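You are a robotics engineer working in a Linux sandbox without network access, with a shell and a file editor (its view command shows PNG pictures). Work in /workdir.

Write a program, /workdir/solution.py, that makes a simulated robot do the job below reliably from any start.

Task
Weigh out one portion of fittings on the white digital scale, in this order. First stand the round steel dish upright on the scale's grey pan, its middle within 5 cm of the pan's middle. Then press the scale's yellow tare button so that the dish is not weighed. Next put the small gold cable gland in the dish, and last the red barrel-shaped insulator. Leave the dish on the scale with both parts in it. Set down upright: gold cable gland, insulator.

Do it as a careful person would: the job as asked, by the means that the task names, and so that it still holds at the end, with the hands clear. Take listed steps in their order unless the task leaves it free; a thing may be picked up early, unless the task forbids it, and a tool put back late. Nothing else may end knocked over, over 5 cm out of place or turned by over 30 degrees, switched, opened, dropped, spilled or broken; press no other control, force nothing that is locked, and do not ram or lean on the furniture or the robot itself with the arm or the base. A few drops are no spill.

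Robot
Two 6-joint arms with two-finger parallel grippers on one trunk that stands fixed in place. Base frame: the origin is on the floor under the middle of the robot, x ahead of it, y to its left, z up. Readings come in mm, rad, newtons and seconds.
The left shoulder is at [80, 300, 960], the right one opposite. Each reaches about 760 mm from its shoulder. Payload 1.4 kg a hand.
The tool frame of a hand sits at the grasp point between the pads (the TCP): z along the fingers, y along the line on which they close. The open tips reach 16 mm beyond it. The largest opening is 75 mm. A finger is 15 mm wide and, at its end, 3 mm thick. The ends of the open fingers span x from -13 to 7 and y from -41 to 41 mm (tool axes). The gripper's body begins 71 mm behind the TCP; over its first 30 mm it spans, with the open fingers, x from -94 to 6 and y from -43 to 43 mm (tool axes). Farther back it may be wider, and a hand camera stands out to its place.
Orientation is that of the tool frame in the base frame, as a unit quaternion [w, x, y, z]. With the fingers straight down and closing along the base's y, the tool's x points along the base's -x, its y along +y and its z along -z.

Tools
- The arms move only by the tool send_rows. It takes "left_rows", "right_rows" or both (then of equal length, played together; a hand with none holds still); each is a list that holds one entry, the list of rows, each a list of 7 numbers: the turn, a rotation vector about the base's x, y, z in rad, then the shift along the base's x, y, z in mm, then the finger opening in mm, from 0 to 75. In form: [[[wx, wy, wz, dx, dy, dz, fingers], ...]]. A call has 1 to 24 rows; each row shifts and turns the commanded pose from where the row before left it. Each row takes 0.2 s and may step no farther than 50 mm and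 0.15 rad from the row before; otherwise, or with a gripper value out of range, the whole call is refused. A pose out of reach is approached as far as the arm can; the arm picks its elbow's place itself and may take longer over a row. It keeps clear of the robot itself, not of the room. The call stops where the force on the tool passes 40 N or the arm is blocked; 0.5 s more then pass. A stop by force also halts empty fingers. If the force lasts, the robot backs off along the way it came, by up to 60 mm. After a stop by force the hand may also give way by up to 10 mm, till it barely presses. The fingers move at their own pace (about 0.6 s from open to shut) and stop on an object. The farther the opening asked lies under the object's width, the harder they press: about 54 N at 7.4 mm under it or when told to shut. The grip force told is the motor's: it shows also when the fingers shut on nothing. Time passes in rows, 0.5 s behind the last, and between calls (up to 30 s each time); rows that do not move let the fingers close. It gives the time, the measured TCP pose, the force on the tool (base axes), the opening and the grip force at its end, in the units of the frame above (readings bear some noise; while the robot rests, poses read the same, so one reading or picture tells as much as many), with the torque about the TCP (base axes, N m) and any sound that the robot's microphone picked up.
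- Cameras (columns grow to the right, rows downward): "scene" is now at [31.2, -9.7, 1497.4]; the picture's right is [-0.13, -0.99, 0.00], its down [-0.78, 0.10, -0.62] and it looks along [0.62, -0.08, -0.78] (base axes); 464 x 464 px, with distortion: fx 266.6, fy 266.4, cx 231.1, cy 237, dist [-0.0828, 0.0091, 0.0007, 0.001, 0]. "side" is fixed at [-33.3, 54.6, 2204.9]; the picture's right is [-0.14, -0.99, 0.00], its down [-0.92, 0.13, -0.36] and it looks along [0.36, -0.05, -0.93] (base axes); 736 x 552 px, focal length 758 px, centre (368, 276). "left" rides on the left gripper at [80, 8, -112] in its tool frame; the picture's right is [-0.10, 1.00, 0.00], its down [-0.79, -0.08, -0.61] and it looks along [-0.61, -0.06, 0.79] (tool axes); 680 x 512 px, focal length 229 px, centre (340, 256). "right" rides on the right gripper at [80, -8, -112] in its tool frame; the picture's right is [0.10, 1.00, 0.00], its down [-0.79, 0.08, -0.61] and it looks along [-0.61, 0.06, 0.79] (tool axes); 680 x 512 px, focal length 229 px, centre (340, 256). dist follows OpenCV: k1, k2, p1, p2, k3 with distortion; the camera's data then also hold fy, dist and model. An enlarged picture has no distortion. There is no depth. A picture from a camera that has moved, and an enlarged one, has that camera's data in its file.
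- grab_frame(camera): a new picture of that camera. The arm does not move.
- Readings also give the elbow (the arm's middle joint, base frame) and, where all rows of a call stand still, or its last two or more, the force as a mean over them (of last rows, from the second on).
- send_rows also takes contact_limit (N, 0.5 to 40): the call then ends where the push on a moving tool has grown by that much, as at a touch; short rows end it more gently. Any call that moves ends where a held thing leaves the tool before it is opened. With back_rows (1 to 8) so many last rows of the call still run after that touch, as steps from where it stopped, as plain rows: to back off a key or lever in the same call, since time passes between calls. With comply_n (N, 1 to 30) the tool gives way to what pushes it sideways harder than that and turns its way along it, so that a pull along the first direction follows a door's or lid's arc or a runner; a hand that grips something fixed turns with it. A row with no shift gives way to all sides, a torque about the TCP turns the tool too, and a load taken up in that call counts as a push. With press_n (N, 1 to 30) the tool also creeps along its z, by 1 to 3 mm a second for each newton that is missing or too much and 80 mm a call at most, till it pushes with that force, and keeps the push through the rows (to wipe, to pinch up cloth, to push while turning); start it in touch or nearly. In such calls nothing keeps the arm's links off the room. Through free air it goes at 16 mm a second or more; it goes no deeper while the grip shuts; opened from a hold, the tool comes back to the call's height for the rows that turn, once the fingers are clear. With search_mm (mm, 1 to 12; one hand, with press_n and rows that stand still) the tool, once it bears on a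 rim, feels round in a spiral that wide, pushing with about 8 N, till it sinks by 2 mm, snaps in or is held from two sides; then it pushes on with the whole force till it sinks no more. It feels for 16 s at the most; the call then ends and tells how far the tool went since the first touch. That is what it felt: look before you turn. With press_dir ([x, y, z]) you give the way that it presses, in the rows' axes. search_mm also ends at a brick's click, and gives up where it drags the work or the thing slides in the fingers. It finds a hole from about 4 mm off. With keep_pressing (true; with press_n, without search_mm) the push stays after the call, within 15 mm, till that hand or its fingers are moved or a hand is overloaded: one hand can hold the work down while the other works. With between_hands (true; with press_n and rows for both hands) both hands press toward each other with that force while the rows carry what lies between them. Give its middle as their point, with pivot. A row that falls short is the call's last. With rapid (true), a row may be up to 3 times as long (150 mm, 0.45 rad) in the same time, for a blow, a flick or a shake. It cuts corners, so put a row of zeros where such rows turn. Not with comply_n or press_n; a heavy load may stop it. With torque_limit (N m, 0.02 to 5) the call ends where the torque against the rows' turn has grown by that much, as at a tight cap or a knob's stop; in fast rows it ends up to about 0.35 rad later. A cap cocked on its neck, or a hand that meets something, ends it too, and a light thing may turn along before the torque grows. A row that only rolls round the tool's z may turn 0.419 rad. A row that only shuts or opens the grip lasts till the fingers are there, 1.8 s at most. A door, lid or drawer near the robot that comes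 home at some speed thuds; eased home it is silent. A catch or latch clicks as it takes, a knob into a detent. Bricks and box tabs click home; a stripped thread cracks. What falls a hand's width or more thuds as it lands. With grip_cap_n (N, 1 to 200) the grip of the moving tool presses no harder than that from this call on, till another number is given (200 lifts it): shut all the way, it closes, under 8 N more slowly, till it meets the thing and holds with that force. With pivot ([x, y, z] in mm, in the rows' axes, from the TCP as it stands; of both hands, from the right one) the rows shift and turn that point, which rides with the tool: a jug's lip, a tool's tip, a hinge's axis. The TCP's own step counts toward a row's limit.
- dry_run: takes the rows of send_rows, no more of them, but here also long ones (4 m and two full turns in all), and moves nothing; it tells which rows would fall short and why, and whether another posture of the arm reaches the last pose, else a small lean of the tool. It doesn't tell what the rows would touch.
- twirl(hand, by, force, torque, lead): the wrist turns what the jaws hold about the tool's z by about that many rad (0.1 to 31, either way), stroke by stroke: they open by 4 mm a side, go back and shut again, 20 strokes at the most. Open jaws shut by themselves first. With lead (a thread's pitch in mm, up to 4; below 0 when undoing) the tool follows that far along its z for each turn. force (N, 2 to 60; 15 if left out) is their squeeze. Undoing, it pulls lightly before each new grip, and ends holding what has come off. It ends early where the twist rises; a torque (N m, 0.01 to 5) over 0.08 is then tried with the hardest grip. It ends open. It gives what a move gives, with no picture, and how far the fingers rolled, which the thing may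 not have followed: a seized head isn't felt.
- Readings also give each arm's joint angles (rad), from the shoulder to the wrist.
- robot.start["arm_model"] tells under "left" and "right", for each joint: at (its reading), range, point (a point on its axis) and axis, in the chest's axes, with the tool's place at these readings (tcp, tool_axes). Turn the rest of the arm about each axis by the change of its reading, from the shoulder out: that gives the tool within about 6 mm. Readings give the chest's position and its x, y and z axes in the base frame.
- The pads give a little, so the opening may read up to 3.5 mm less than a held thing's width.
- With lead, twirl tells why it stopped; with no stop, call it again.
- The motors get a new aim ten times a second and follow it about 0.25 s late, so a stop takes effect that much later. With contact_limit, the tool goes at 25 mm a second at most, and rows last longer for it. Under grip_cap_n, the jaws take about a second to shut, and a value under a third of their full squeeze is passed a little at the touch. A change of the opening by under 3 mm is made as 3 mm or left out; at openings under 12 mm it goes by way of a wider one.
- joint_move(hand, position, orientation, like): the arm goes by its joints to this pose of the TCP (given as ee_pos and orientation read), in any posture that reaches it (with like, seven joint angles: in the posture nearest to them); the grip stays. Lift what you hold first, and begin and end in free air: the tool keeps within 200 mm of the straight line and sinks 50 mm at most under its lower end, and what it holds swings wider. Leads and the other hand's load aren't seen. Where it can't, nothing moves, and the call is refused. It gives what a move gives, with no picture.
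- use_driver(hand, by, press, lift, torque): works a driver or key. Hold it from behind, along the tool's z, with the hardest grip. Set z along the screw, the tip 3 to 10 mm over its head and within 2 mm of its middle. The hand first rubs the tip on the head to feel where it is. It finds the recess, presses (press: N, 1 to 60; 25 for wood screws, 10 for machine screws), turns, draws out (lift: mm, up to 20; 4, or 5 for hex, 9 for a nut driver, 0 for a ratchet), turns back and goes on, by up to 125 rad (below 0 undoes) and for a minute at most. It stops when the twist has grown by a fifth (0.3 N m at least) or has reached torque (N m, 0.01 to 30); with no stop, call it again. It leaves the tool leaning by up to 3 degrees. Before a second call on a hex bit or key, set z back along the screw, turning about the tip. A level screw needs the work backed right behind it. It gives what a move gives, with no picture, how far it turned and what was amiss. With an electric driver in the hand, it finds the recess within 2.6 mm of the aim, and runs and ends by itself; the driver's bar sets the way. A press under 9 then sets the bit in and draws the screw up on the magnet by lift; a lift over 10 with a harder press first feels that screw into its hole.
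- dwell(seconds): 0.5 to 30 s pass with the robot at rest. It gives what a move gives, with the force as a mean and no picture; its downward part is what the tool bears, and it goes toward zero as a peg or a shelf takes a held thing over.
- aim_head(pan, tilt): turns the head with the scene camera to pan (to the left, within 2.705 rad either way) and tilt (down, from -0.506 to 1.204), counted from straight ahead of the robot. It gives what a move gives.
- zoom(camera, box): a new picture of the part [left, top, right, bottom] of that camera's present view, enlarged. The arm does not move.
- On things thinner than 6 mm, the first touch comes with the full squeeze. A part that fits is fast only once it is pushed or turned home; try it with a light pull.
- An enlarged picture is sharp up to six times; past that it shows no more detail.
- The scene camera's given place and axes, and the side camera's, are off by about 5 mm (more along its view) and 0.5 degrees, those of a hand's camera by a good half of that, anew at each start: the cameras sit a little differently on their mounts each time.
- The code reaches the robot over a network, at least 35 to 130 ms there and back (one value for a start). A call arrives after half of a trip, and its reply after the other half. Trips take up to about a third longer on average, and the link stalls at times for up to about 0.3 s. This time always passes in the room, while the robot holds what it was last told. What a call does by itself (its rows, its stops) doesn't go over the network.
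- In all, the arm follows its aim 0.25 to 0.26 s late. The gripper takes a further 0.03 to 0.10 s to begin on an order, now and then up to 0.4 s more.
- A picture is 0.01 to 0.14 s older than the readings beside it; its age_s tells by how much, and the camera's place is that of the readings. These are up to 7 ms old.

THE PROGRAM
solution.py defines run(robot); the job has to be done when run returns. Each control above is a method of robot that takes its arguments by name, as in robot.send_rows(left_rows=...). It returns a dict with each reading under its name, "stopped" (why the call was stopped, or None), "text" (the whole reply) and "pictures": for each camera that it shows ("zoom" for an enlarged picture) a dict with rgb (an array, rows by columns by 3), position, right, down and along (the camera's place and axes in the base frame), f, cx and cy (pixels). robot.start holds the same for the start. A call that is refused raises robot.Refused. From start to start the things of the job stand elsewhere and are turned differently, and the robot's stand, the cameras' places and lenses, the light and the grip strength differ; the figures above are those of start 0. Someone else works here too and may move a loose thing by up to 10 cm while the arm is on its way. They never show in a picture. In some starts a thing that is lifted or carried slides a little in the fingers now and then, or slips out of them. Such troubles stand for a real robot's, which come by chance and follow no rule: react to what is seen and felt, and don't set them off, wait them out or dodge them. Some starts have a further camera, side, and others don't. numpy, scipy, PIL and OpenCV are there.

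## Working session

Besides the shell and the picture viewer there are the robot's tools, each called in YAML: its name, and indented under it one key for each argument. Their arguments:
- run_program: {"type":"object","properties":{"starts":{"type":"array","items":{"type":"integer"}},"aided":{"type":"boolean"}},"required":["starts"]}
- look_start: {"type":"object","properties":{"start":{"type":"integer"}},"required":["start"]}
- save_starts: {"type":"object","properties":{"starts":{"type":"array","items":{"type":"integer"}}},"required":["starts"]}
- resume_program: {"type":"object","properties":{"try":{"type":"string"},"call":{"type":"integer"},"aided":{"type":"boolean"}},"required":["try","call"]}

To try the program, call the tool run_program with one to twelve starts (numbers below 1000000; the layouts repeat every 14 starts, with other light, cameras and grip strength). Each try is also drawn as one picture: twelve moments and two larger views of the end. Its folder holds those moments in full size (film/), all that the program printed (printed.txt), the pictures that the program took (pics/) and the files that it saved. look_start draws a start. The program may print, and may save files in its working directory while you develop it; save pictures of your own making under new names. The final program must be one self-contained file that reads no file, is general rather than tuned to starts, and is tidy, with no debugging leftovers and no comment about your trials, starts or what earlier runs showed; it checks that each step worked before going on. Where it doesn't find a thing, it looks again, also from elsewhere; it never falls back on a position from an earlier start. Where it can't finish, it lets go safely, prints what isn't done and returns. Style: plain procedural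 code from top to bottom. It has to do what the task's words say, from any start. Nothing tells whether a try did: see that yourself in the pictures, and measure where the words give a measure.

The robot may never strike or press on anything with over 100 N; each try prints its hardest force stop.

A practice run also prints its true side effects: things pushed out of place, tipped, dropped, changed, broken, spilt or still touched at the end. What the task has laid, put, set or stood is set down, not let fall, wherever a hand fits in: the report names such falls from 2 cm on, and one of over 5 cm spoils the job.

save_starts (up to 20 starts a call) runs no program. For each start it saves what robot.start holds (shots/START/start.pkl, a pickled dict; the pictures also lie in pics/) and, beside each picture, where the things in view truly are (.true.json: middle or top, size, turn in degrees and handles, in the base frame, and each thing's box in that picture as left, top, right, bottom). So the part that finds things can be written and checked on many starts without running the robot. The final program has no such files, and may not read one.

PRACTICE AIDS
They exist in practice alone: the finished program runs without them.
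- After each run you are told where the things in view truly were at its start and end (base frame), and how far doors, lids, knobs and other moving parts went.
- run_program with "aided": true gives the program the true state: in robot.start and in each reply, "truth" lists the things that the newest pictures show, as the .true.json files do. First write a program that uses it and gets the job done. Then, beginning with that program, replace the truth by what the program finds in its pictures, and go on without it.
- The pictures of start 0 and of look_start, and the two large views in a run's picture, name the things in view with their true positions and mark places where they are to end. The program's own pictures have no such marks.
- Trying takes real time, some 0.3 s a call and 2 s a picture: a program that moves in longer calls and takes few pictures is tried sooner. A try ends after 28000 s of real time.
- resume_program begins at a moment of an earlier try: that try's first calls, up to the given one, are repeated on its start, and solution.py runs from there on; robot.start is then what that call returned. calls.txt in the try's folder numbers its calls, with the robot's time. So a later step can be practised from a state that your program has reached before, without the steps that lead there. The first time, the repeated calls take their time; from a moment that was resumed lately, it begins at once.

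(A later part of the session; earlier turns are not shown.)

```bash
cd /workdir && cat src/30_plan.py src/40_camera.py src/45_dish.py
```

```text
# ---------------------------------------------------------------- planning

def finger_balls(opening):
    """Balls (x, y, z, radius) in tool axes that outline both fingers."""
    corners = np.array([[5, 1.5, 14.5, 1.5], [-4, 1.5, 14.5, 1.5], [-20, 3, -5, 3], [-52, 5, -35, 5],
                        [-92, 7, -56, 7], [0, 24, -56, 7], [3, 3.5, -10, 3.5], [5, 1.5, 14.5, 1.5],
                        [4, 3, -10, 3], [2, 5, -56, 5]])
    balls = np.concatenate([np.linspace(a, b, 2 + int(np.linalg.norm(a - b) / 9))[1:]
                            for a, b in zip(corners, corners[1:])])
    balls[:, 1] += opening / 2
    return np.concatenate([balls, balls * [1, -1, 1, 1]])


def body_balls(hand):
    """Balls in tool axes that outline the gripper's body, its camera and the wrist."""
    balls = [[x, y, -82, 14] for x in (-80, -44, -8) for y in (-34, 0, 34)]
    balls += [[-44, 0, z, 36] for z in (-115, -150, -190, -230)]
    balls += [[x, SIDE[hand] * 8, -122, 7] for x in (10, 25, 40, 55, 70)]
    return np.array(balls + [[86, SIDE[hand] * 8, -119, 17]], float)


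def box_distance(points, low, high):
    beyond = np.maximum(np.subtract(low, points), np.subtract(points, high))
    return np.linalg.norm(np.maximum(beyond, 0), axis=-1) + np.minimum(beyond.max(-1), 0)


def post_distance(aside, above):
    return np.hypot(np.maximum(aside, 0), np.maximum(above, 0)) + np.minimum(np.maximum(aside, above), 0)


def free_space(job, points, things):
    """Distance from points to the counter, the scale, other clutter and the given things."""
    local = (points - job["scale"][0]) @ job["scale"][1]
    distances = [local[..., 2], post_distance(points[..., 0] - 170, points[..., 2] - 900)]
    distances += [box_distance(local, *box) for box in SCALE_BOXES]
    if job["clutter"] is not None:
        distances.append(post_distance(job["clutter"].query(points[..., :2])[0] - 3, local[..., 2] - 55))
    for name, (foot, axis) in things.items():
        high = (points - foot) @ axis
        out = np.linalg.norm(points - foot - high[..., None] * axis, axis=-1)
        if name == "dish":
            wall = np.array([np.sin(WALL_FLARE), np.cos(WALL_FLARE)])
            from_rim = np.stack([out - RIM_RADIUS + 3, high - RIM_Z + 2], -1)
            distances.append(np.linalg.norm(from_rim - np.minimum(from_rim @ wall, 0)[..., None] * wall, axis=-1) - 2)
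            distances.append(post_distance(out - FLOOR_RADIUS, high - FLOOR_Z))
        else:
            half = PARTS[name]["height"] / 2
            distances.append(post_distance(out - PARTS[name]["radius"], abs(high - half) - half))
    return np.min(distances, 0)


def clearance(job, positions, rotations, balls, things):
    points = positions[:, None] + np.einsum("nij,kj->nki", rotations, balls[:, :3])
    return (free_space(job, points, things) - balls[:, 3]).min(1)


def pose_cost(job, hand, positions, rotations, opening, things, taken=None, lift=15.0):
    """How awkward each pose is: near a joint's end or near something. Infinite where it will not do.

    The fingers may touch the thing named by taken."""
    angles, room = posture(hand, positions, rotations)
    room = np.minimum(room, posture(hand, positions + lift * UP, rotations)[1] + 0.02)
    cost = np.full(len(room), np.inf)
    fine = room > 0.05
    if fine.any():
        swept = np.r_[finger_balls(opening), [[0, 0, z, 3] for z in (10, -10, -30, -50)]]
        fingers = clearance(job, positions[fine], rotations[fine], swept, without(things, taken))
        body = clearance(job, positions[fine], rotations[fine], body_balls(hand), things)
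        cost[fine] = np.where((fingers > 3) & (body > 4),
                              6 * np.exp(-room[fine] / 0.15) + 12 * np.exp(-fingers / 4) + 10 * np.exp(-body / 7)
                              + 0.5 * angles[fine, 4] ** 2 + 0.1 * angles[fine, 5] ** 2, np.inf)
    return cost


def without(things, name):
    return {other: place for other, place in things.items() if other != name}


def rim_grasp(bearing, slant, flip):
    """Tool pose(s) from the dish's foot for a pinch on its wall, with the fingers slanting along the rim."""
    outward = level(bearing)
    up_wall = np.sin(WALL_FLARE) * outward + np.cos(WALL_FLARE) * UP
    closing = flip * (np.cos(WALL_FLARE) * outward - np.sin(WALL_FLARE) * UP)
    rotation = np.stack([np.cross(closing, -up_wall), closing, -up_wall], -1) @ turn([0.0, -slant, 0.0])
    return (RIM_RADIUS - 4) * outward + RIM_Z * UP - 5 * up_wall, rotation, up_wall


def pan_spots(job):
    """Spots for the dish on the pan, with their costs. The middle is best, but the parts have to get there too."""
    centre = on_scale(job["scale"], PAN)
    angle, distance = grid(np.radians(np.arange(0, 360, 20.0)), [12.0, 22.0, 29.0, 35.0])
    feet = np.r_[[centre], centre + distance[:, None] * level(angle)]
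    reach = np.min([apart(feet, arm_base(hand)) for hand in SIDE], 0)
    return feet, (apart(feet, centre) / 25) ** 2 + 0.15 * np.maximum(reach - 610, 0)


def plan_dish(job, feet, penalties):
    """The best way to take the dish and stand it at one of these feet, or None."""
    things = job["things"]
    bearings = np.radians(np.arange(0, 360, 7.5))
    which, bearing = grid(np.arange(len(feet)), bearings)
    best = None
    for hand in SIDE:
        for slant, flip in zip(*grid(np.radians(np.r_[0:45:9, 45:61:3]), [1, -1])):
            offset, rotation, up_wall = rim_grasp(bearings, slant, flip)
            take = pose_cost(job, hand, things["dish"][0] + offset, rotation, 30, things, "dish", 45)
            if not np.isfinite(take.min()):
                continue
            put_offset, put_rotation, _ = rim_grasp(bearing, slant, flip)
            put = penalties[which] + pose_cost(job, hand, feet[which] + put_offset, put_rotation, 20,
                                               without(things, "dish"))
            i, k = take.argmin(), put.argmin()
            cost = take[i] + put[k]
            if np.isfinite(cost) and (best is None or cost < best["cost"]):
                best = {"cost": cost, "name": "dish", "hand": hand, "opening": 30.0, "offset": offset[i],
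                        "rotation": rotation[i], "way": up_wall[i], "foot": feet[which[k]],
                        "put_rotation": put_rotation[k], "into_dish": False}
    return best


def in_dish(job, name):
    things = job["things"]
    return name in things and apart(middle(name, things[name]), things["dish"][0]) < FLOOR_RADIUS


def dish_spots(job, name):
    """Spots for a part in the dish, with their costs: apart from the other part or from where that will go."""
    part = PARTS[name]
    floor = job["things"]["dish"][0] + FLOOR_Z * UP
    angle, share = grid(np.radians(np.arange(0, 360, 20.0)), [0.4, 0.75, 1.0])
    feet = np.r_[[floor], floor + part["spread"] * share[:, None] * level(angle)]
    other, = set(PARTS) - {name}
    if in_dish(job, other):
        rival = middle(other, job["things"][other])
    else:
        hand = min(SIDE, key=lambda h: apart(floor, arm_base(h)))
        rival = floor - PARTS[other]["spread"] * level(azimuth(hand, floor))
    gap = apart(feet, rival) - part["radius"] - PARTS[other]["radius"]
    return feet, 12 * np.exp(-gap / 6) + apart(feet, floor) / 50


def part_grips(name, upright):
    """The ways to hold a part, as tool poses from its foot: across it at every slant, and by its ends.

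    One that has fallen over is held nearer the fingertips, and may be held near either end."""
    part = PARTS[name]
    tilts = np.radians(np.arange(-180, 180, 3.0))
    heights, tilts = grid([part["hold"]] if upright else [part["hold"], part["height"] - part["hold"]], tilts)
    rotations = np.r_[leaning(0 * tilts, tilts), turn([[np.pi / 2, 0, 0], [-np.pi / 2, 0, 0]])]
    heights = np.r_[heights, [part["height"] / 2] * 2]
    return heights[:, None] * UP - (0.0 if upright else part["shallow"]) * rotations[:, :, 2], rotations


def grip_costs(job, hand, name, place, grips, spare, lift):
    """For each grip on a part at this place: the cost of the best tool pose, and that pose's turn of the part."""
    frames = tipped_to(place[1]) @ yaw(np.radians(np.arange(0, 360, 6.0)))
    positions, rotations = place[0] + np.einsum("sij,gj->gsi", frames, grips[0]), frames @ grips[1][:, None]
    usable = (rotations[..., 2, 2] < -0.3) & (abs(rotations[..., 2, 1]) < 0.25)
    cost = np.full(usable.shape, np.inf)
    cost[usable] = 60 * rotations[usable][:, 2, 1] ** 2 + pose_cost(
        job, hand, positions[usable], rotations[usable], 2 * PARTS[name]["radius"] + spare,
        dict(job["things"], **{name: place}), name, lift)
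    return cost.min(1), frames[cost.argmin(1)]


def plan_part(job, name, stops, spare):
    """The first move of the best way to stand a part in the dish, or None.

    On the way it may be put down at some of the stops, to be taken anew with another grip or hand."""
    start = job["things"][name]
    grips = part_grips(name, start[1][2] > 0.9)
    feet, penalties = dish_spots(job, name)
    places = [start] + stops + [(foot, UP) for foot in feet]
    count = 1 + len(stops)
    tables = [[grip_costs(job, hand, name, place, grips, *((spare, 25) if k < count else (8, 10))) for hand in SIDE]
              for k, place in enumerate(places)]
    costs = np.array([[cost for cost, _ in row] for row in tables])
    axes = grips[1][:, 2]
    askew = np.degrees(np.arccos(np.clip(axes @ axes.T, -1, 1)))
    alike = (askew < 16) & (np.linalg.norm(grips[0][:, None] - grips[0], axis=-1) < 4)
    askew = np.where(alike, askew + (askew / 5) ** 2, np.inf)
    to_go = np.r_[np.full(count, np.inf), penalties]
    for _ in range(3):
        arrive = costs[1:] + to_go[1:, None, None]
        carry = arrive.min(0)[:, None] + askew
        total = costs[:count] + carry.min(2) + 30
        to_go[:count] = total.min((1, 2))
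    if not np.isfinite(to_go[0]):
        return None
    h, grip = np.unravel_index(total[0].argmin(), total[0].shape)
    put_grip = carry[h, grip].argmin()
    k = 1 + arrive[:, h, put_grip].argmin()
    frame = tables[0][h][1][grip]
    put_rotation = tables[k][h][1][put_grip] @ grips[1][put_grip]
    spot = middle(name, places[k]) - middle(name, resting(name, np.zeros(3), places[k][1]))
    return {"cost": to_go[0] + 24 - spare, "name": name, "hand": list(SIDE)[h],
            "opening": 2 * PARTS[name]["radius"] + spare, "offset": frame @ grips[0][grip],
            "rotation": frame @ grips[1][grip], "way": UP, "foot": resting(name, spot, put_rotation @ axes[grip])[0],
            "put_rotation": put_rotation, "into_dish": k >= count}


def plan_press(job):
    """The best hand and rotation for pushing the button in with the shut fingertips, or None."""
    inward = job["scale"][1][:, 0]
    aside, tilt = grid(np.radians(np.arange(-20, 21, 5.0)), np.radians(np.arange(48, 69, 2.0)))
    rotations = leaning(np.arctan2(inward[1], inward[0]) + aside, tilt)
    touch = on_scale(job["scale"], BUTTON) - rotations @ PRESS_POINT
    best = None
    for hand in SIDE:
        cost = np.max([pose_cost(job, hand, touch - back * inward, rotations, 0, job["things"], lift=60)
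                       for back in (12, 22)], 0) + (aside / 0.3) ** 2 + ((tilt - np.radians(62)) / 0.25) ** 2
        if np.isfinite(cost.min()) and (best is None or cost.min() < best["cost"]):
            best = {"cost": cost.min(), "hand": hand, "rotation": rotations[cost.argmin()],
                    "position": touch[cost.argmin()]}
    return best


# ---------------------------------------------------------------- cameras

def camera_of(reply):
    picture, = reply["pictures"].values()
    u, _, v = np.linalg.svd(np.array([picture["right"], picture["down"], picture["along"]], float))
    return {"rgb": np.ascontiguousarray(picture["rgb"]), "position": np.array(picture["position"], float),
            "axes": u @ v, "f": np.array([picture["f"], picture.get("fy", picture["f"])]),
            "centre": np.array([picture["cx"], picture["cy"]]), "dist": picture.get("dist", np.zeros(5))}


def displaced(camera, error, about):
    rotation = turn(error[:3])
    return dict(camera, axes=camera["axes"] @ rotation.T,
                position=about + rotation @ (camera["position"] - about) + error[3:6])


def project(camera, points):
    seen = (np.asarray(points, float) - camera["position"]) @ camera["axes"].T
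    depth = np.maximum(seen[..., 2], 1.0)
    x, y = seen[..., 0] / depth, seen[..., 1] / depth
    if np.any(camera["dist"]):
        k1, k2, p1, p2, k3 = camera["dist"]
        r2 = x * x + y * y
        gain = 1 + r2 * (k1 + r2 * (k2 + r2 * k3))
        x, y = (x * gain + 2 * p1 * x * y + p2 * (r2 + 2 * x * x),
                y * gain + 2 * p2 * x * y + p1 * (r2 + 2 * y * y))
    return np.stack([x, y], -1) * camera["f"] + camera["centre"]


def at_height(camera, pixels, z):
    """Where the rays through pixels of an undistorted picture reach this height."""
    flat = (np.asarray(pixels, float) - camera["centre"]) / camera["f"]
    rays = np.concatenate([flat, np.ones_like(flat[..., :1])], -1) @ camera["axes"]
    return camera["position"] + rays * ((z - camera["position"][2]) / rays[..., 2])[..., None]


def in_view(camera, points):
    pixels = project(camera, points)
    return np.all((pixels > 1) & (pixels < np.array(camera["rgb"].shape[1::-1]) - 1), -1)


def sample(camera, points, image=None):
    """The picture (or a map made from it) at the places where these points are seen."""
    image = camera["rgb"].astype(np.float32) if image is None else image
    pixels = project(camera, points) - 0.5
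    where = [pixels[..., 1], pixels[..., 0]]
    if image.ndim == 2:
        return ndimage.map_coordinates(image, where, order=1, mode="nearest")
    return np.stack([ndimage.map_coordinates(image[..., k], where, order=1, mode="nearest")
                     for k in range(image.shape[2])], -1)


def pixel_size(camera, point):
    return (point - camera["position"]) @ camera["axes"][2] / camera["f"][0]


def closed(image, width):
    """The picture with its dark patches narrower than so many pixels filled in."""
    return cv2.morphologyEx(image.astype(np.float32), cv2.MORPH_CLOSE, np.ones((int(width / 2) * 2 + 1,) * 2, np.uint8))


def blobs(mask, least):
    """Masks of the connected patches of at least so many pixels, largest first."""
    labels, _ = ndimage.label(mask)
    sizes = np.bincount(labels.ravel())[1:]
    return [labels == k + 1 for k in np.argsort(-sizes)[:8] if sizes[k] >= least]


def centroid(mask):
    return np.array(ndimage.center_of_mass(mask))[::-1] + 0.5


def colour_gains(cameras, scale):
    """The gains that undo a camera's colour cast, going by the wooden counter in front of the scale."""
    points = on_scale(scale, np.stack(grid(np.arange(-90, -29, 3.0), np.arange(-150, 151, 5.0), [0.0]), -1))
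    colours = np.concatenate([sample(camera, points[in_view(camera, points)]) for camera in cameras]) + 1
    return np.clip(WOOD / np.median(colours / colours[:, :1], 0), 0.65, 1.4)
< truncated lines 295-297 >
...nt):
    eye = job["robot"].start["pictures"]["scene"]["position"]
    pan = np.arctan2(point[1], point[0])
    tilt = np.arctan2(eye[2] - point[2], np.hypot(point[0], point[1]))
    job["now"] = job["robot"].aim_head(pan=float(pan), tilt=float(np.clip(tilt, 0.6, 1.1)))
    job["head"] = camera_of(job["robot"].grab_frame(camera="scene"))
    job["head_error"] = np.zeros(6)


def head_view(job, point, radius):
    """An enlarged picture from the head of what lies within radius of the point."""
    head = job["head"]
    size = np.array(head["rgb"].shape[1::-1])
    half = np.clip(radius / pixel_size(head, point), size.min() / 12, size.min() / 2)
    pixel = np.clip(project(head, point), half, size - half)
    box = [int(round(v)) for v in np.r_[pixel - half, pixel + half]]
    camera = camera_of(job["robot"].zoom(camera="scene", box=box))
    return displaced(dict(camera, gains=job["gains"].get("head")), job["head_error"], camera["position"])


# ---------------------------------------------------------------- the scale's panel

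def yellowness(rgb):
    red, green, blue = np.moveaxis(rgb.astype(np.float32), -1, 0)
    return ramp((green - blue) / (red + 10), 0.495, 0.15) * (green > 0.62 * red)


def frame_points(across, upright):
    """Points on the display's black frame, each with the direction along it and across it."""
    marks = [((FRAME_X, y, z), (0, 1, 0), (0, 0, 1)) for z in FRAME_Z for y in np.linspace(10, 131, across)]
    marks += [((FRAME_X, y, z), (0, 0, 1), (0, 1, 0)) for y in FRAME_Y for z in np.linspace(36, 55, upright)]
    return np.array(marks, float)


def match_panel(camera, button, rotations, distances):
    """Try scales turned thus, with the button at these shares of its distance. Returns the best score and scale."""
    size = pixel_size(camera, button)
    grey = camera["rgb"].astype(np.float32).mean(2)
    paper = closed(grey, 10 / size + 2)
    lines = cv2.GaussianBlur(np.clip((paper - grey) / (paper + 20) / 0.35, 0, 1), (0, 0), 1.0 / size)
    marks = frame_points(16, 6)[:, 0] - BUTTON_BLOB
    buttons = camera["position"] + distances[:, None] * (button - camera["position"])
    scores = sample(camera, buttons[:, None, None] + np.einsum("nij,kj->nki", rotations, marks), lines).mean(-1)
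    i, k = np.unravel_index(scores.argmax(), scores.shape)
    return scores[i, k], (buttons[i] - rotations[k] @ BUTTON_BLOB, rotations[k])


def measure_panel(camera, scale, reach):
    """Find the frame, the screws and the button near where they should be.

    Returns rows of (point on the scale, pixel, weighted direction in which the pixel counts)."""
    rows = []
    steps = np.arange(-reach - 4, reach + 4.01, 0.25)
    for point, along, across in frame_points(9, 3):
        strip = point + np.arange(-4, 5)[:, None, None] * along + steps[:, None] * across
        shade = ndimage.gaussian_filter1d(sample(camera, on_scale(scale, strip)).mean((0, 2)), 3)
        beside = np.minimum(shade[:-32], shade[32:])
        depth = (beside - shade[16:-16]) / (beside + 20)
        k = depth.argmax()
        if depth[k] > 0.15 and 0 < k < len(depth) - 1:
            weights = np.maximum(0.6 * beside[k] + 0.4 * shade[k + 16] - shade[k:k + 33], 0)
            found = point + np.average(steps[k:k + 33], weights=weights) * across
            pixel, further = project(camera, on_scale(scale, [found, found + along]))
            line = (further - pixel) / np.linalg.norm(further - pixel)
            rows.append(np.r_[point, pixel, -line[1], line[0]])
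    y, z = np.meshgrid(*[np.arange(-2 * reach - 8, 2 * reach + 8.01, 0.5)] * 2)
    patch = np.stack([0 * y, y, z], -1)
    spots = []
    for screw in SCREWS:
        shade = sample(camera, on_scale(scale, screw + patch))[..., 2]
        inner = cv2.GaussianBlur(shade, (0, 0), 2.5)
        ring = np.sort([np.roll(inner, (round(11 * np.sin(a)), round(11 * np.cos(a))), (0, 1))
                        for a in np.arange(12) * np.pi / 6], 0)[1]
        depth = np.pad(((ring - inner) / (ring + 20))[16:-16, 16:-16], 16)
        k = np.unravel_index(depth.argmax(), depth.shape)
        if depth[k] > 0.12:
            weights = np.clip((ring[k] - shade) / (ring[k] - inner[k]) - 0.35, 0, 0.35)
            spots.append((screw, weights * (np.hypot(y - y[k], z - z[k]) < 4.6), 1.0, 1.5))
    weights = yellowness(sample(camera, on_scale(scale, BUTTON_BLOB + 1.6 * patch)))
    if 200 < weights.sum() * 0.64 < 650:
        spots.append((BUTTON_BLOB, weights, 1.6, 0.5))
    for point, weights, stretch, trust in spots:
        found = point + stretch * np.tensordot(weights, patch, 2) / weights.sum()
        pixel = project(camera, on_scale(scale, found))
        rows += [np.r_[point, pixel, trust, 0], np.r_[point, pixel, 0, trust]]
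    return np.array(rows).reshape(-1, 7)


def fit_panel(view, start, spread, matched=None):
    """Adjust the numbers from which view makes (camera, scale) until the panel fits the picture.

    Returns the numbers and their information matrix, or None if the panel is not clearly seen."""
    camera, scale = view(start)
    size = pixel_size(camera, on_scale(scale, BUTTON))
    numbers = start
    if matched is not None:
        marks = np.r_[frame_points(2, 2)[:, 0], [BUTTON_BLOB]]
        pixels = project(camera, on_scale(matched, marks))

        def rough(x):
            camera, scale = view(x)
            return np.r_[(project(camera, on_scale(scale, marks)) - pixels).ravel() * size, (x - start) / spread]
        numbers = least_squares(rough, start, x_scale=spread).x
    for reach, loss in ((4, "soft_l1"), (3, "cauchy"), (2, "cauchy")):
        rows = measure_panel(*view(numbers), reach)
        if len(rows) < 20:
            return None

        def fine(x):
            camera, scale = view(x)
            off = ((project(camera, on_scale(scale, rows[:, :3])) - rows[:, 3:5]) * rows[:, 5:]).sum(1)
            return np.r_[off * size / 0.3, (x - start) / spread]
        fit = least_squares(fine, numbers, x_scale=spread, loss=loss, f_scale=2.0)
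        numbers = fit.x
    agree = abs(fit.fun[:len(rows)]) < 2.5
    if agree.sum() < max(20, 0.75 * len(rows)):
        return None
    slopes = fit.jac[:len(rows)][agree]
    return numbers, slopes.T @ slopes


def counter_tiles():
    return [np.array([490.0, y, COUNTER_Z]) for y in (0.0, -420.0, 420.0)]


def find_scale(job):
    """Find the scale from the head, and with it the error of the head camera's place."""
    rotations = yaw(np.radians(np.arange(-50, 51, 1.0)))
    for tile in counter_tiles():
        camera = head_view(job, tile, 260)
        for patch in blobs(yellowness(camera["rgb"]) > 0.5, 25):
            button = at_height(camera, centroid(patch), COUNTER_Z + BUTTON[2])
            score, scale = match_panel(camera, button, rotations, np.array([0.98, 1.0, 1.02]))
            if score < 0.4:
                continue
            close = head_view(job, on_scale(scale, [0, 0, 45]), 175)
            heading = np.arctan2(scale[1][1, 0], scale[1][0, 0])
            foot = button - scale[1] @ BUTTON_BLOB

            def view(x):
                return displaced(close, x[:6], close["position"]), (foot + [x[6], x[7], 0], yaw(heading + x[8]))
            fit = fit_panel(view, np.zeros(9), np.array([0.006] * 3 + [5.0] * 3 + [50.0, 50.0, 0.2]), scale)
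            if fit is not None:
                job["head_error"] = fit[0][:6]
                camera, job["scale"] = view(fit[0])
                job["gains"]["head"] = colour_gains([camera], job["scale"])
                return camera
    return None


def display_ink(camera, scale):
    """The lettering on the display, as a picture of ink."""
    y, z = np.meshgrid(np.arange(133, 7, -1.0), np.arange(57, 33, -1.0))
    shade = sample(camera, on_scale(scale, np.stack([0 * y + FRAME_X, y, z], -1))).mean(-1)
    paper = closed(shade, 9)
    return cv2.GaussianBlur((paper - shade) / (paper + 20), (0, 0), 1.0)


def shows_zero(job):
    """Whether the display reads as it did with the pan empty."""
    ink = display_ink(head_view(job, on_scale(job["scale"], [0, 0, 45]), 175), job["scale"])
    return cv2.matchTemplate(ink, job["zero"][1:-1, 2:-2], cv2.TM_CCOEFF_NORMED).max() > 0.85


# ---------------------------------------------------------------- where the hands truly are

def mount_error(shots):
    """How far a hand camera sits from its stated place, in tool axes, going by the open fingertips."""
    camera, (position, rotation) = shots[0]
    grey = np.max([shot["rgb"].mean(2) for shot, _ in shots], 0).astype(np.float32)
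    tips = position + FINGERTIPS @ rotation.T
    pixels = []
    for u, v in project(camera, tips).round().astype(int):
        patch = cv2.resize(grey[v - 20:v + 26, u - 22:u + 22], None, fx=5, fy=5, interpolation=cv2.INTER_CUBIC)
        labels, _ = ndimage.label(patch < np.mean(np.percentile(patch, [4, 60])))
        rows, columns = np.nonzero(labels == np.bincount(labels[-1][labels[-1] > 0], minlength=1).argmax())
        pixels.append([u - 22 + (columns[rows < rows.min() + 10].mean() + 0.5) / 5, v - 20 + rows.min() / 5])

    def misfit(shift):
        moved = dict(camera, position=camera["position"] + rotation @ shift)
        return np.r_[(project(moved, tips) - pixels).ravel() / 0.5, shift / 6]
    fit = least_squares(misfit, np.zeros(3))
    return fit.x if abs(fit.fun).max() < 3.5 else None


def learn_from_panel(job, hand, camera, pose):
    """Add what the panel in this picture tells of the hand's error. Returns the camera at its true place."""
    camera = dict(camera, position=camera["position"] + pose[1] @ job["mount"][hand])
    expected = hand_error(job, hand, *pose)
    guess = displaced(camera, expected, pose[0])
    button = on_scale(job["scale"], BUTTON_BLOB)
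    known = len(job["views"][hand]) >= 2
    matched, best = None, 0.45
    if not known:
        aside, roll = grid(np.radians(np.arange(-9, 10, 3.0)), np.radians(np.arange(-10, 10.1, 0.5)))
        rotations = yaw(aside) @ turn(roll[:, None] * job["scale"][1][:, 0]) @ job["scale"][1]
        size = pixel_size(guess, button)
        for patch in blobs(yellowness(camera["rgb"]) > 0.5, 120 / size ** 2):
            off = (centroid(patch) - project(guess, button)) * size
            if np.linalg.norm(off) < 50:
                score, scale = match_panel(guess, button + off @ guess["axes"][:2], rotations,
                                           np.arange(0.88, 1.13, 0.015))
                if score > best:
                    matched, best = scale, score
    if matched is not None or known and in_view(guess, button):
        spread = np.array([0.02] * 3 + [4.0] * 3) if known else np.array([0.07] * 3 + [10.0] * 3)
        fit = fit_panel(lambda x: (displaced(camera, x, pose[0]), job["scale"]), expected, spread, matched)
        if fit is not None and abs((fit[0] - expected) / spread).max() < 2.5:
            doubt = np.linalg.inv(fit[1] + np.diag(1e-3 / spread ** 2)) + np.diag(PLAY ** 2)
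            job["views"][hand].append((error_basis(hand, *pose), fit[0], np.linalg.inv(doubt)))
    return displaced(camera, hand_error(job, hand, *pose), pose[0])


def hand_shot(job, hand):
    job["now"] = job["robot"].dwell(seconds=0.5)
    return camera_of(job["robot"].grab_frame(camera=hand)), read_pose(job, hand)


def hand_view(job, hand):
    return dict(learn_from_panel(job, hand, *hand_shot(job, hand)), gains=job["gains"][hand])


def calibrate(job, hand):
    """Look at the panel from several poses until the hand's error and its camera's place are known."""
    if len(job["views"][hand]) >= 3:
        return
    panel = on_scale(job["scale"], [0, 0, 0])
    facing = np.arctan2(job["scale"][1][1, 0], job["scale"][1][0, 0])
    job["grip"][hand] = OPEN
    shots = []
    for back, aside, height, swing, tilt, roll in ((125, 0, 165, 0, 42, 0), (95, 45, 150, -12, 52, 22),
                                                   (85, -45, 135, 10, 50, -18), (75, 0, 125, 0, 52, 0),
                                                   (110, 30, 145, 15, 46, 10), (110, -30, 155, -15, 46, -10)):
        heading = facing + np.clip(azimuth(hand, panel) - facing, -0.45, 0.45) + np.radians(swing)
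        position = panel - back * level(heading) + aside * level(heading + np.pi / 2) + height * UP
        travel(job, hand, (position, leaning(heading, np.radians(tilt)) @ yaw(np.radians(roll))))
        shots.append(hand_shot(job, hand))
        mount = mount_error(shots) if len(shots) >= 3 else None
        if mount is not None:
            job["mount"][hand], job["views"][hand] = mount, []
            job["gains"][hand] = colour_gains([learn_from_panel(job, hand, *shot) for shot in shots], job["scale"])
            if len(job["views"][hand]) >= 3:
                return
    raise Trouble(f"the {hand} hand's camera does not make out the scale")


# ---------------------------------------------------------------- seeing the dish

def edge_field(camera, blur):
    """How clearly an edge runs through each pixel, and which way (cosine and sine of twice its angle)."""
    shade = cv2.GaussianBlur(np.log(camera["rgb"].astype(np.float32) + 20), (0, 0), 0.8)
    dy, dx = np.gradient(shade, axis=(0, 1))
    field = np.dstack([(dy * dy - dx * dx).sum(2), (-2 * dx * dy).sum(2), (dx * dx + dy * dy).sum(2)])
    field = cv2.GaussianBlur(field, (0, 0), blur)
    return field[..., :2] / (field[..., 2:] + 0.003)


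def rim_scores(camera, field, feet, count):
    """How well the edges follow the rim and the floor of a dish standing at each of these feet."""
    ring = level(np.arange(count) * 2 * np.pi / count)
    total, seen = 0.0, 0.0
    for radius, height in ((RIM_RADIUS, RIM_Z - 1), (FLOOR_RADIUS, FLOOR_Z)):
        points = feet[:, None] + radius * ring + height * UP
        pixels = project(camera, points)
        run = np.roll(pixels, 1, 1) - np.roll(pixels, -1, 1)
        angle = 2 * np.arctan2(run[..., 1], run[..., 0])
        sight = camera["position"] - points
        at_rim = radius * ring + sight * (RIM_Z - height) / np.maximum(sight[..., 2:], 1)
        visible = in_view(camera, points) & (apart(at_rim, 0) < RIM_RADIUS + 1)
        edges = sample(camera, points, field)
        total += (visible * (edges[..., 0] * np.cos(angle) + edges[..., 1] * np.sin(angle))).sum(1)
        seen += visible.sum(1)
    return total / np.maximum(seen, 0.5 * count)


def fit_rim(camera, foot, reach, rise=0.0):
    """Search so far around a foot, and so far above and below it. Returns the best score and foot."""
    size = pixel_size(camera, foot + RIM_Z * UP)
    for step, count in ((3.0, 36), (1.0, 72), (0.4, 120)):
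        across, upright = [np.arange(-round(span / step), round(span / step) + 1) * step for span in (reach, rise)]
        feet = foot + np.stack(grid(across, across, upright), -1)
        scores = rim_scores(camera, edge_field(camera, max(0.6 * step, 0.8) / size), feet, count)
        foot, reach, rise = feet[scores.argmax()], 1.6 * step, min(rise, 1.6 * step)
    return scores.max(), foot
```

```bash
cd /workdir && cat src/47_parts.py src/50_survey.py
```

```text
# ---------------------------------------------------------------- seeing the parts

def colour_maps(camera):
    """How much each pixel looks like each part, like an orange terminal block, and like the wooden counter."""
    balanced = np.minimum(camera["rgb"] * camera["gains"], 255).astype(np.float32)
    red, green, blue = np.moveaxis(cv2.GaussianBlur(balanced, (0, 0), 0.8), -1, 0)
    strength, hue = 1 - blue / (red + 5), green / (red + 5)
    redness = 2 * (1 - hue) - strength
    wood = (strength > 0.25) & (strength < 0.62) & (hue > 0.66) & (hue < 0.9) & (red > 50)
    usual = max(np.percentile(np.r_[strength[wood], 0], 75), 0.46)
    strong = ramp(strength, usual + 0.11, 0.06)
    size = max(1.3 * (camera["position"][2] - COUNTER_Z), 130) / camera["f"][0]
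    lit = ramp(red, 20, 10)
    no_hole = ramp(red / (closed(np.minimum(red, 200), 10 / size) + 1), 0.47, 0.12)
    yellow = ramp(hue + strength, max(np.percentile(np.r_[(hue + strength)[wood], 0], 75), 1.26) + 0.08, 0.05)
    shiny = ramp(green, 170, 30) * ramp(hue, 0.78, 0.04) * yellow
    golden = hue - 0.14 * ramp(red, 190, 80)
    gold = np.maximum(lit * strong * ramp(golden, 0.53, 0.08) * no_hole, shiny)
    glare = np.minimum(ramp(green, 205, 20) * ramp(hue, 0.86, 0.04), closed(gold, 18 / size))
    return {"gland": closed(np.maximum(gold, glare), 2 / size),
            "insulator": lit * ramp(redness, 0.32, 0.12),
            "wood": wood * (1 - strong) * (strength > usual - 0.16),
            "orange": lit * strong * ramp(-golden, -0.58, 0.06)}


def outline(camera, name, place, mark):
    """A small picture of the part (1 on its body, -1 around it, this value on its marks), and its corner."""
    (foot, axis), part = place, PARTS[name]
    ring = level(np.arange(16) * np.pi / 8) @ tipped_to(axis).T
    shapes = [(np.r_[(radius + grow) * ring + (low - grow) * axis, (radius + grow) * ring + (high + grow) * axis], fill)
              for grow, fill in ((3, -1.0), (0, 1.0)) for radius, low, high in part["stack"]]
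    for end in part["ends"]:
        face = (1 + end) / 2 * part["height"] * axis
        if end * (camera["position"] - foot - face) @ axis > 0:
            shapes += [(face + part["mark"][1] * ring, mark), (face + part["mark"][0] * ring, 1.0)]
    pixels = [project(camera, foot + points) for points, _ in shapes]
    corner = np.floor(np.concatenate(pixels).min(0)).astype(int)
    size = np.ceil(np.concatenate(pixels).max(0)).astype(int) - corner
    picture = np.zeros(2 * np.minimum(size[::-1], 400), np.float32)
    for points, (_, value) in zip(pixels, shapes):
        cv2.fillConvexPoly(picture, cv2.convexHull((2 * (points - corner)).astype(np.int32)), value)
    return cv2.resize(picture, None, fx=0.5, fy=0.5, interpolation=cv2.INTER_AREA), corner


def match_part(camera, evidence, name, place, reach, mark=-4.0):
    """Slide the part's outline over the evidence (-1 to 1 for each pixel), by up to reach.

    Returns the area that it explains, how well it fits, and the pixel at which its middle then lies."""
    picture, corner = outline(camera, name, place, mark)
    size = pixel_size(camera, middle(name, place))
    margin = int(min(reach / size, 150)) + 1
    window = cv2.warpAffine(evidence, np.c_[np.eye(2), margin - corner],
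                            (picture.shape[1] + 2 * margin, picture.shape[0] + 2 * margin), borderValue=0.0)
    _, best, _, (u, v) = cv2.minMaxLoc(cv2.matchTemplate(window, picture, cv2.TM_CCORR))
    shown = abs(picture * window[v:v + picture.shape[0], u:u + picture.shape[1]]).sum()
    fit = best / max(shown, 0.6 * abs(picture).sum())
    return best * size ** 2, fit, project(camera, middle(name, place)) + (u, v) - margin


def part_evidence(job, camera, name):
    """For and against the part in each pixel. The insulator and the button may hide the gland or pass for it."""
    maps = colour_maps(camera)
    evidence = (2 * maps[name] - 1).astype(np.float32)
    if name == "gland":
        evidence *= ~ndimage.binary_fill_holes(maps["insulator"] > 0.5)
        button = on_scale(job["scale"], BUTTON_BLOB)
        if in_view(camera, button):
            cv2.circle(evidence, [int(v) for v in project(camera, button)], int(15 / pixel_size(camera, button)), 0, -1)
    return evidence


def support(job, camera, pixel, above):
    """The spot on the dish's floor, the scale or the counter under what is seen at this pixel, so far above it."""
    if "dish" in job["things"]:
        floor = job["things"]["dish"][0] + FLOOR_Z * UP
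        spot = at_height(camera, pixel, floor[2] + above) - above * UP
        if apart(spot, floor) < FLOOR_RADIUS:
            return spot
    for low, high in SCALE_BOXES[:2]:
        spot = at_height(camera, pixel, COUNTER_Z + high[2] + above) - above * UP
        if box_distance((spot - job["scale"][0]) @ job["scale"][1], low, high) < 1:
            return spot
    return at_height(camera, pixel, COUNTER_Z + above) - above * UP


def mirrored(job, camera, pixel, point):
    """Whether this point is seen in the dish's shiny wall, so that what seems to be there is a reflection."""
    if "dish" not in job["things"]:
        return False
    dish = job["things"]["dish"][0]
    within_rim = apart(at_height(camera, pixel, dish[2] + RIM_Z), dish) < RIM_RADIUS
    return within_rim and point[2] < dish[2] + RIM_Z and apart(point, dish) > FLOOR_RADIUS - 4


def find_part(job, camera, name, near):
    """The best fit of the part in this picture, upright, lying or upside down, and its place.

    It is sought at each patch of its colour and near a point. In doubt it is taken to be as it was last put down."""
    evidence = part_evidence(job, camera, name)
    seeds = [project(camera, near)]
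    for patch in blobs(evidence > 0.3, 60):
        spot = support(job, camera, centroid(patch), 20)
        if job["front"] < spot[0] < 900 and 120 < patch.sum() * pixel_size(camera, spot) ** 2 < 4500:
            seeds.append(centroid(patch))
    best = 0.0, 0.0, None
    for axis in np.r_[[UP, -UP], level(np.radians(np.arange(0, 360, 7.5)))]:
        above = middle(name, resting(name, np.zeros(3), axis))[2]
        for pixel in seeds:
            place = resting(name, support(job, camera, pixel, above), axis)
            for reach in (15, 2):
                explained, fit, pixel = match_part(camera, evidence, name, place, reach)
                place = resting(name, support(job, camera, pixel, above), axis)
            merit = explained * abs(fit) * (1.08 if axis @ job["laid"].get(name, UP) > 0.8 else 1.0)
            if merit > best[0] and not mirrored(job, camera, pixel, middle(name, place)):
                best = merit, fit, place
    return best[1:]


def follow_part(job, camera, name, place):
    """How well the part fits near this place, and the least shift of its foot that agrees with the picture."""
    evidence = part_evidence(job, camera, name)
    foot, axis = place
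    for reach in (25, 5):
        centre = middle(name, (foot, axis))
        _, fit, pixel = match_part(camera, evidence, name, (foot, axis), reach, mark=0.0)
        sight, ray = centre - camera["position"], at_height(camera, pixel, centre[2]) - camera["position"]
        foot = foot + ray * np.linalg.norm(sight) / np.linalg.norm(ray) - sight
    return fit, foot


# ---------------------------------------------------------------- finding the things

def find(job, camera, name, near, reach):
    """The best fit of a thing in this picture, and its place. The dish is sought within reach of a point."""
    if name in PARTS:
        return find_part(job, camera, name, near)
    pan = on_scale(job["scale"], PAN)
    fits = [fit_rim(camera, np.r_[near[:2], COUNTER_Z], reach)]
    if apart(pan, near) < reach + 150:
        fits.append(fit_rim(camera, pan, 120))
    fit, foot = max(fits, key=lambda found: found[0] * in_view(camera, found[1] + RIM_Z * UP))
    return fit, (foot, UP)


def look_for(job, name, near):
    """The thing's place if a close view from the head shows it about there, else None."""
    for _ in range(2):
        fit, place = find(job, head_view(job, near, 110), name, near, 75)
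        if fit < (0.45 if name == "dish" else 0.55):
            return None
        before, near = near, middle(name, place)
        if apart(near, before) < 30:
            break
    return place


def survey(job):
    """Find the things from the head: first where they are expected, then in the dish, then all over the counter."""
    expected, things, tiles = job["things"], {}, []
    job["things"] = things
    for name in ("dish", *PARTS):
        place = look_for(job, name, middle(name, expected[name])) if name in expected else None
        if place is None and "dish" in things and job["tared"]:
            place = look_for(job, name, middle("dish", things["dish"]))
        if place is None:
            tiles = tiles or [(head_view(job, tile, 260), tile) for tile in counter_tiles()]
            finds = [find(job, camera, name, tile, 270) for camera, tile in tiles]
            for fit, rough in sorted(finds, key=lambda found: -found[0]):
                if place is None and fit > (0.35 if name == "dish" else 0.2):
                    place = look_for(job, name, middle(name, rough))
        if place is not None:
            things[name] = place


def search(job, name):
    """Look for a thing that the survey missed: from the head with the arms aside, then from the hands."""
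    known = job["things"]
    for hand in SIDE:
        park(job, hand, outward=1.1)
    survey(job)
    job["things"] = {**known, **job["things"]}
    for hand in SIDE:
        for heading in SIDE[hand] * np.radians([-50, -15, 25]):
            if name in job["things"]:
                break
            calibrate(job, hand)
            job["grip"][hand] = OPEN
            above = arm_base(hand) + 370 * level(heading) + 130 * UP
            hover(job, hand, within_reach(hand, above, leaning(heading, np.radians(25))))
            fit, place = find(job, hand_view(job, hand), name, above + 130 * level(heading), 200)
            if fit > 0.6:
                job["things"][name] = place
        park(job, hand)
    if name not in job["things"]:
        raise Stuck(f"the {name} is nowhere to be seen")


def counter_map(job, kind, heights):
    """A grid of spots on the counter, and how much the head sees this kind of colour at these heights above each."""
    x, y = np.meshgrid(np.arange(220, 651, 5.0), np.arange(-600, 601, 5.0), indexing="ij")
    spots = np.stack([x, y, 0 * x + COUNTER_Z], -1)
    points = spots + np.multiply.outer(heights, UP)[:, None, None]
    cameras = [head_view(job, tile, 260) for tile in counter_tiles()]
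    seen = [in_view(camera, points) * sample(camera, points, colour_maps(camera)[kind]) for camera in cameras]
    return spots, np.max(seen, 0).min(0)


def counter_front(job):
    """The x at which the counter's wood ends on the robot's side."""
    spots, wood = counter_map(job, "wood", [0.0])
    gaps = (wood[:, 60:-60].mean(1) < 0.2) & (spots[:, 0, 0] < job["scale"][0][0] - 60)
    return np.r_[220.0, spots[gaps, 0, 0]].max()


def find_clutter(job):
    """The spots that the terminal blocks stand on, or None."""
    spots, orange = counter_map(job, "orange", [8.0, 25.0, 42.0])
    taken = (orange > 0.5) & (spots[..., 0] > job["front"])
    for name, place in job["things"].items():
        taken &= apart(spots, middle(name, place)) > (RIM_RADIUS + 10 if name == "dish" else 30)
    return cKDTree(spots[taken][:, :2]) if taken.any() else None


def counter_stops(job, name):
    """Places on bare counter, spread along it, where a part can be put down between two grips."""
    spots, wood = counter_map(job, "wood", [0.0])
    bare = ndimage.median_filter(wood > 0.5, 3) & (spots[..., 0] > job["front"])
    room = 5 * ndimage.distance_transform_edt(np.pad(bare, 1))[1:-1, 1:-1]
    reach = np.min([apart(spots, arm_base(hand)) for hand in SIDE], 0)
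    merit = np.where(room > 50, np.minimum(room, 110) - np.maximum(reach - 420, 0), -np.inf)
    chosen = []
    for y in np.arange(-360, 361, 120):
        near = np.where(abs(spots[..., 1] - y) < 50, merit, -np.inf)
        if np.isfinite(near.max()):
            chosen.append(spots[np.unravel_index(near.argmax(), near.shape)])
    own = middle(name, job["things"][name])
    if own[2] < COUNTER_Z + 25 and own[0] > job["front"] + 50:
        chosen.append(np.r_[own[:2], COUNTER_Z])
    axes = [UP] if job["things"][name][1][2] > 0.9 else [UP, *level(np.radians(np.arange(0, 360, 30.0)))]
    return [resting(name, spot, axis) for spot in chosen for axis in axes]


def sighted(job, hand, name, foot, least):
    """Where the hand's own camera sees the thing that should be at this foot.

    If it does not see it there, the head has to look again. Should that confirm the place, the job goes on."""
    camera = hand_view(job, hand)
    if in_dish(job, name) and camera["position"][2] < job["things"]["dish"][0][2] + RIM_Z + 25:
        return foot
    if name in PARTS:
        fit, seen = follow_part(job, camera, name, (foot, job["things"][name][1]))
    else:
        fit, seen = fit_rim(camera, foot, 24, 12)
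    doubtful = fit < least or np.linalg.norm(seen - foot) > (12 if name in PARTS else 24)
    if doubtful and not any(np.linalg.norm(foot - earlier) < 6 for earlier in job["doubted"]):
        job["doubted"].append(foot)
        raise Trouble(f"the {name} is not where it was seen")
    return seen if fit >= least else foot
```

```bash
cd /workdir && cat src/60_steps.py
```

```text
# ---------------------------------------------------------------- taking and setting down

def holds(job, plan):
    """Whether the fingers press on something as wide as the thing. Slack fingers first have to come to rest."""
    hand, (least, most) = plan["hand"], WIDTHS[plan["name"]]
    if job["now"][hand + "_gripper_force"] < 15:
        job["now"] = job["robot"].dwell(seconds=1.5)
    return least < job["now"][hand + "_finger_gap"] < most


def check_hold(job, plan):
    if not holds(job, plan):
        raise Trouble(f"the {plan['name']} is not in the {plan['hand']} hand")


def take(job, plan):
    """Approach a thing under the hand camera's guidance, grip it and lift it."""
    name, hand, rotation, offset = plan["name"], plan["hand"], plan["rotation"], plan["offset"]
    surveyed, axis = job["things"][name]
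    calibrate(job, hand)
    job["grip"][hand] = plan["opening"]
    hover(job, hand, (surveyed + offset + 60 * UP, rotation))
    first = sighted(job, hand, name, surveyed, 0.52)
    travel(job, hand, (first + offset + 30 * plan["way"], rotation), step=12)
    settle(job, hand, first + offset + 30 * plan["way"], rotation, 3.5)
    foot = sighted(job, hand, name, first, 0.52)
    if name == "dish":
        foot = (first + foot) / 2
    settle(job, hand, foot + offset, rotation)
    set_grip(job, hand, 0)
    job["held"] = dict(plan, foot=foot, put_rotation=rotation, into_dish=False)
    check_hold(job, plan)
    if apart(plan["foot"], surveyed) < 80:
        plan["foot"] = plan["foot"] + foot - surveyed
    job["load"][hand] = WEIGHTS[name] * UP, rotation.T @ (middle(name, (-offset, axis)))
    job["lifted"].add(name)
    job["laid"][name] = UP
    travel(job, hand, (foot + offset + 45 * UP, rotation), step=12)
    check_hold(job, plan)


def carry(job, plan, there):
    """Bring the held thing to this pose, climbing on the way as gently as the things around allow."""
    name, hand = plan["name"], plan["hand"]
    ring = (54 if name == "dish" else 0) * level(np.arange(12) * np.pi / 6) @ plan["rotation"]
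    balls = np.r_[finger_balls(job["now"][hand + "_finger_gap"]), body_balls(hand),
                  np.c_[job["load"][hand][1] + ring, np.full(len(ring), 26)]]
    here = true_pose(job, hand)
    above = raised(hand, here, max(here[0][2], there[0][2]))
    for top in route(hand, above, there, 25)[::-1] + [above]:
        poses = [np.array(column) for column in zip(here, *route(hand, here, top, 10))]
        gaps = clearance(job, *poses, balls, without(job["things"], name))
        if gaps.min() > min(18, gaps[0] - 1):
            break
    travel(job, hand, top, there, step=22)
    check_hold(job, plan)


def set_down(job, plan, slid=12.0):
    """Carry the held thing to its place, lower it until it bears there, let go and draw back.

    It may touch down early by as much as it is allowed to have slid in the fingers."""
    name, hand, rotation = plan["name"], plan["hand"], plan["put_rotation"]
    carried = rotation @ plan["rotation"].T
    position = plan["foot"] + carried @ plan["offset"]
    height = position[2] + 45
    if plan["into_dish"]:
        height = max(TRANSIT_Z, job["things"]["dish"][0][2] + RIM_Z + 55 - (rotation @ HAND_CAMERA)[2])
    elif name in PARTS or position[2] < COUNTER_Z + PAN[2]:
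        height = TRANSIT_Z
    carry(job, plan, raised(hand, (position, rotation), height))
    if plan["into_dish"]:
        dish = job["things"]["dish"][0]
        position = position + 0.7 * (sighted(job, hand, "dish", dish, 0.42) - dish)
    travel(job, hand, (position + 22 * UP, rotation), step=12)
    settle(job, hand, position + 10 * UP, rotation, 3, short=slid)
    check_hold(job, plan)
    job["lifted"].discard(name)
    settle(job, hand, position + 4 * UP, rotation, 2, short=slid + 6)
    position = position + max(true_pose(job, hand)[0][2] - position[2] - 7, 0) * UP
    weight, centre = job["load"][hand]
    low = within_reach(hand, *as_read(job, hand, position - UP, rotation))
    play(job, hand, [braced(hand, low, force * UP, centre) for force in np.linspace(weight[2], -2.0, 10)])
    relax(job, hand)
    set_grip(job, hand, job["now"][hand + "_finger_gap"] + 14)
    job["held"], job["load"][hand] = None, NO_LOAD
    job["laid"][name] = carried @ job["things"][name][1]
    job["things"][name] = plan["foot"], job["laid"][name]
    travel(job, hand, (position + 35 * (carried @ plan["way"] if name == "dish" else UP), rotation), step=10)


def clear_hands(job):
    """Put back whatever is still held, and take both hands out of the way."""
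    plan = job["held"]
    if plan is not None and holds(job, plan):
        set_down(job, plan, slid=35.0)
    job["held"] = None
    for hand in SIDE:
        job["load"][hand] = NO_LOAD
        park(job, hand)


def let_go(job):
    """Last resort: lower whatever is still held until it touches, open the hand and lift it."""
    plan = job["held"]
    if plan is not None and holds(job, plan):
        hand = plan["hand"]
        nudge(job, hand, (COUNTER_Z - job["aim"][hand][0][2]) * UP, contact_limit=6)
        set_grip(job, hand, plan["opening"])
        nudge(job, hand, 70 * UP)


# ---------------------------------------------------------------- the steps of the job

def out_of_reach(job, name):
    """Give up on a thing. One that has fallen may well be in its place already, so that is looked at first."""
    if name not in job["lifted"]:
        raise Stuck(f"no hand can bring the {name} to its place")
    job["lifted"].discard(name)
    raise Trouble(f"no hand can take the fallen {name}")


def stand_dish(job):
    plan = plan_dish(job, *pan_spots(job))
    if plan is None:
        out_of_reach(job, "dish")
    if not any(in_dish(job, name) for name in PARTS):
        job["tared"] = False
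    take(job, plan)
    set_down(job, plan)


def tare(job):
    """Push the button with the shut fingertips, harder and harder until it clicks, and read the display."""
    plan = plan_press(job)
    if plan is None:
        raise Stuck("no hand can get at the tare button")
    hand, position, rotation = plan["hand"], plan["position"], plan["rotation"]
    inward = job["scale"][1][:, 0]
    calibrate(job, hand)
    job["grip"][hand] = 0
    hover(job, hand, (position - 18 * inward + 45 * UP, rotation))
    hand_view(job, hand)
    settle(job, hand, position - 18 * inward, rotation, 3)
    hand_view(job, hand)
    settle(job, hand, position - 7 * inward, rotation)
    pose = as_read(job, hand, position + 2 * inward, rotation)
    for force in (3, 6, 9, 12, 16, 20, 25):
        stopped = play(job, hand, [braced(hand, pose, force * inward, PRESS_POINT)])
        if stopped or "click" in str(job["now"].get("heard")):
            break
    play(job, hand, [braced(hand, pose, rest * inward, PRESS_POINT) for rest in np.linspace(force, 0, 4)])
    nudge(job, hand, -20 * inward)
    park(job, hand)
    job["tared"] = shows_zero(job)
    if not job["tared"]:
        raise Trouble("the display does not read zero")


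def move_part(job, name):
    """Stand the part in the dish or, if one grip cannot do that, bring it one grip nearer to it."""
    plans = [plan_part(job, name, [], spare) for spare in (24.0, 12.0)]
    if not any(plan and plan["cost"] < 85 for plan in plans):
        stops = counter_stops(job, name)
        plans.append(next(filter(None, (plan_part(job, name, stops, spare) for spare in (24.0, 12.0, 5.0))), None))
    if not any(plans):
        out_of_reach(job, name)
    plan = min(filter(None, plans), key=lambda found: found["cost"])
    take(job, plan)
    set_down(job, plan)


def steps_left(job):
    """What remains to be done, in order, going by the last survey. What fell into its place is not yet set down."""
    things, pan = job["things"], on_scale(job["scale"], PAN)
    placed = "dish" in things and np.linalg.norm(things["dish"][0] - pan) < 45
    done = {"dish": placed, "tare": job["tared"]}
    done.update({name: "dish" in things and in_dish(job, name) and things[name][1][2] > 0.9 for name in PARTS})
    return [step for step in done if not done[step] or step in job["lifted"]]


def get_bearings(job):
    """Find the scale and the counter's edge, note the empty scale's display, and see what stands where."""
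    for outward, y in ((0.45, 0.0), (1.1, -150.0), (1.1, 150.0)):
        for hand in SIDE:
            park(job, hand, outward)
        aim_head(job, np.array([520.0, y, COUNTER_Z]))
        camera = find_scale(job)
        if camera is not None:
            break
    else:
        raise Stuck("the scale is nowhere to be seen")
    job["zero"] = display_ink(camera, job["scale"])
    job["front"] = counter_front(job)
    survey(job)
    job["clutter"] = find_clutter(job)


def run(robot):
    job = {"robot": robot, "now": robot.start, "views": {hand: [] for hand in SIDE}, "mount": {}, "gains": {},
           "grip": {hand: OPEN for hand in SIDE}, "load": {hand: NO_LOAD for hand in SIDE},
           "things": {}, "laid": {}, "doubted": [], "held": None, "lifted": set(), "tared": False}
    job["aim"] = {hand: read_pose(job, hand) for hand in SIDE}
    left = list(STEPS)
    try:
        get_bearings(job)
        for rounds_left in range(16, -1, -1):
            try:
                clear_hands(job)
                survey(job)
                left = steps_left(job)
                while left and left[0] not in ("tare", *job["things"]):
                    search(job, left[0])
                    left = steps_left(job)
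                if not left or not rounds_left:
                    break
                if left[0] == "dish":
                    stand_dish(job)
                elif left[0] == "tare":
                    tare(job)
                else:
                    move_part(job, left[0])
            except Trouble as trouble:
                print(f"Trying again: {trouble}.")
    except Exception as reason:
        print(f"Giving up: {reason}.")
    let_go(job)
    print("Not done: " + "; ".join(STEPS[step] for step in left) + "." if left else "The job is done.")
```

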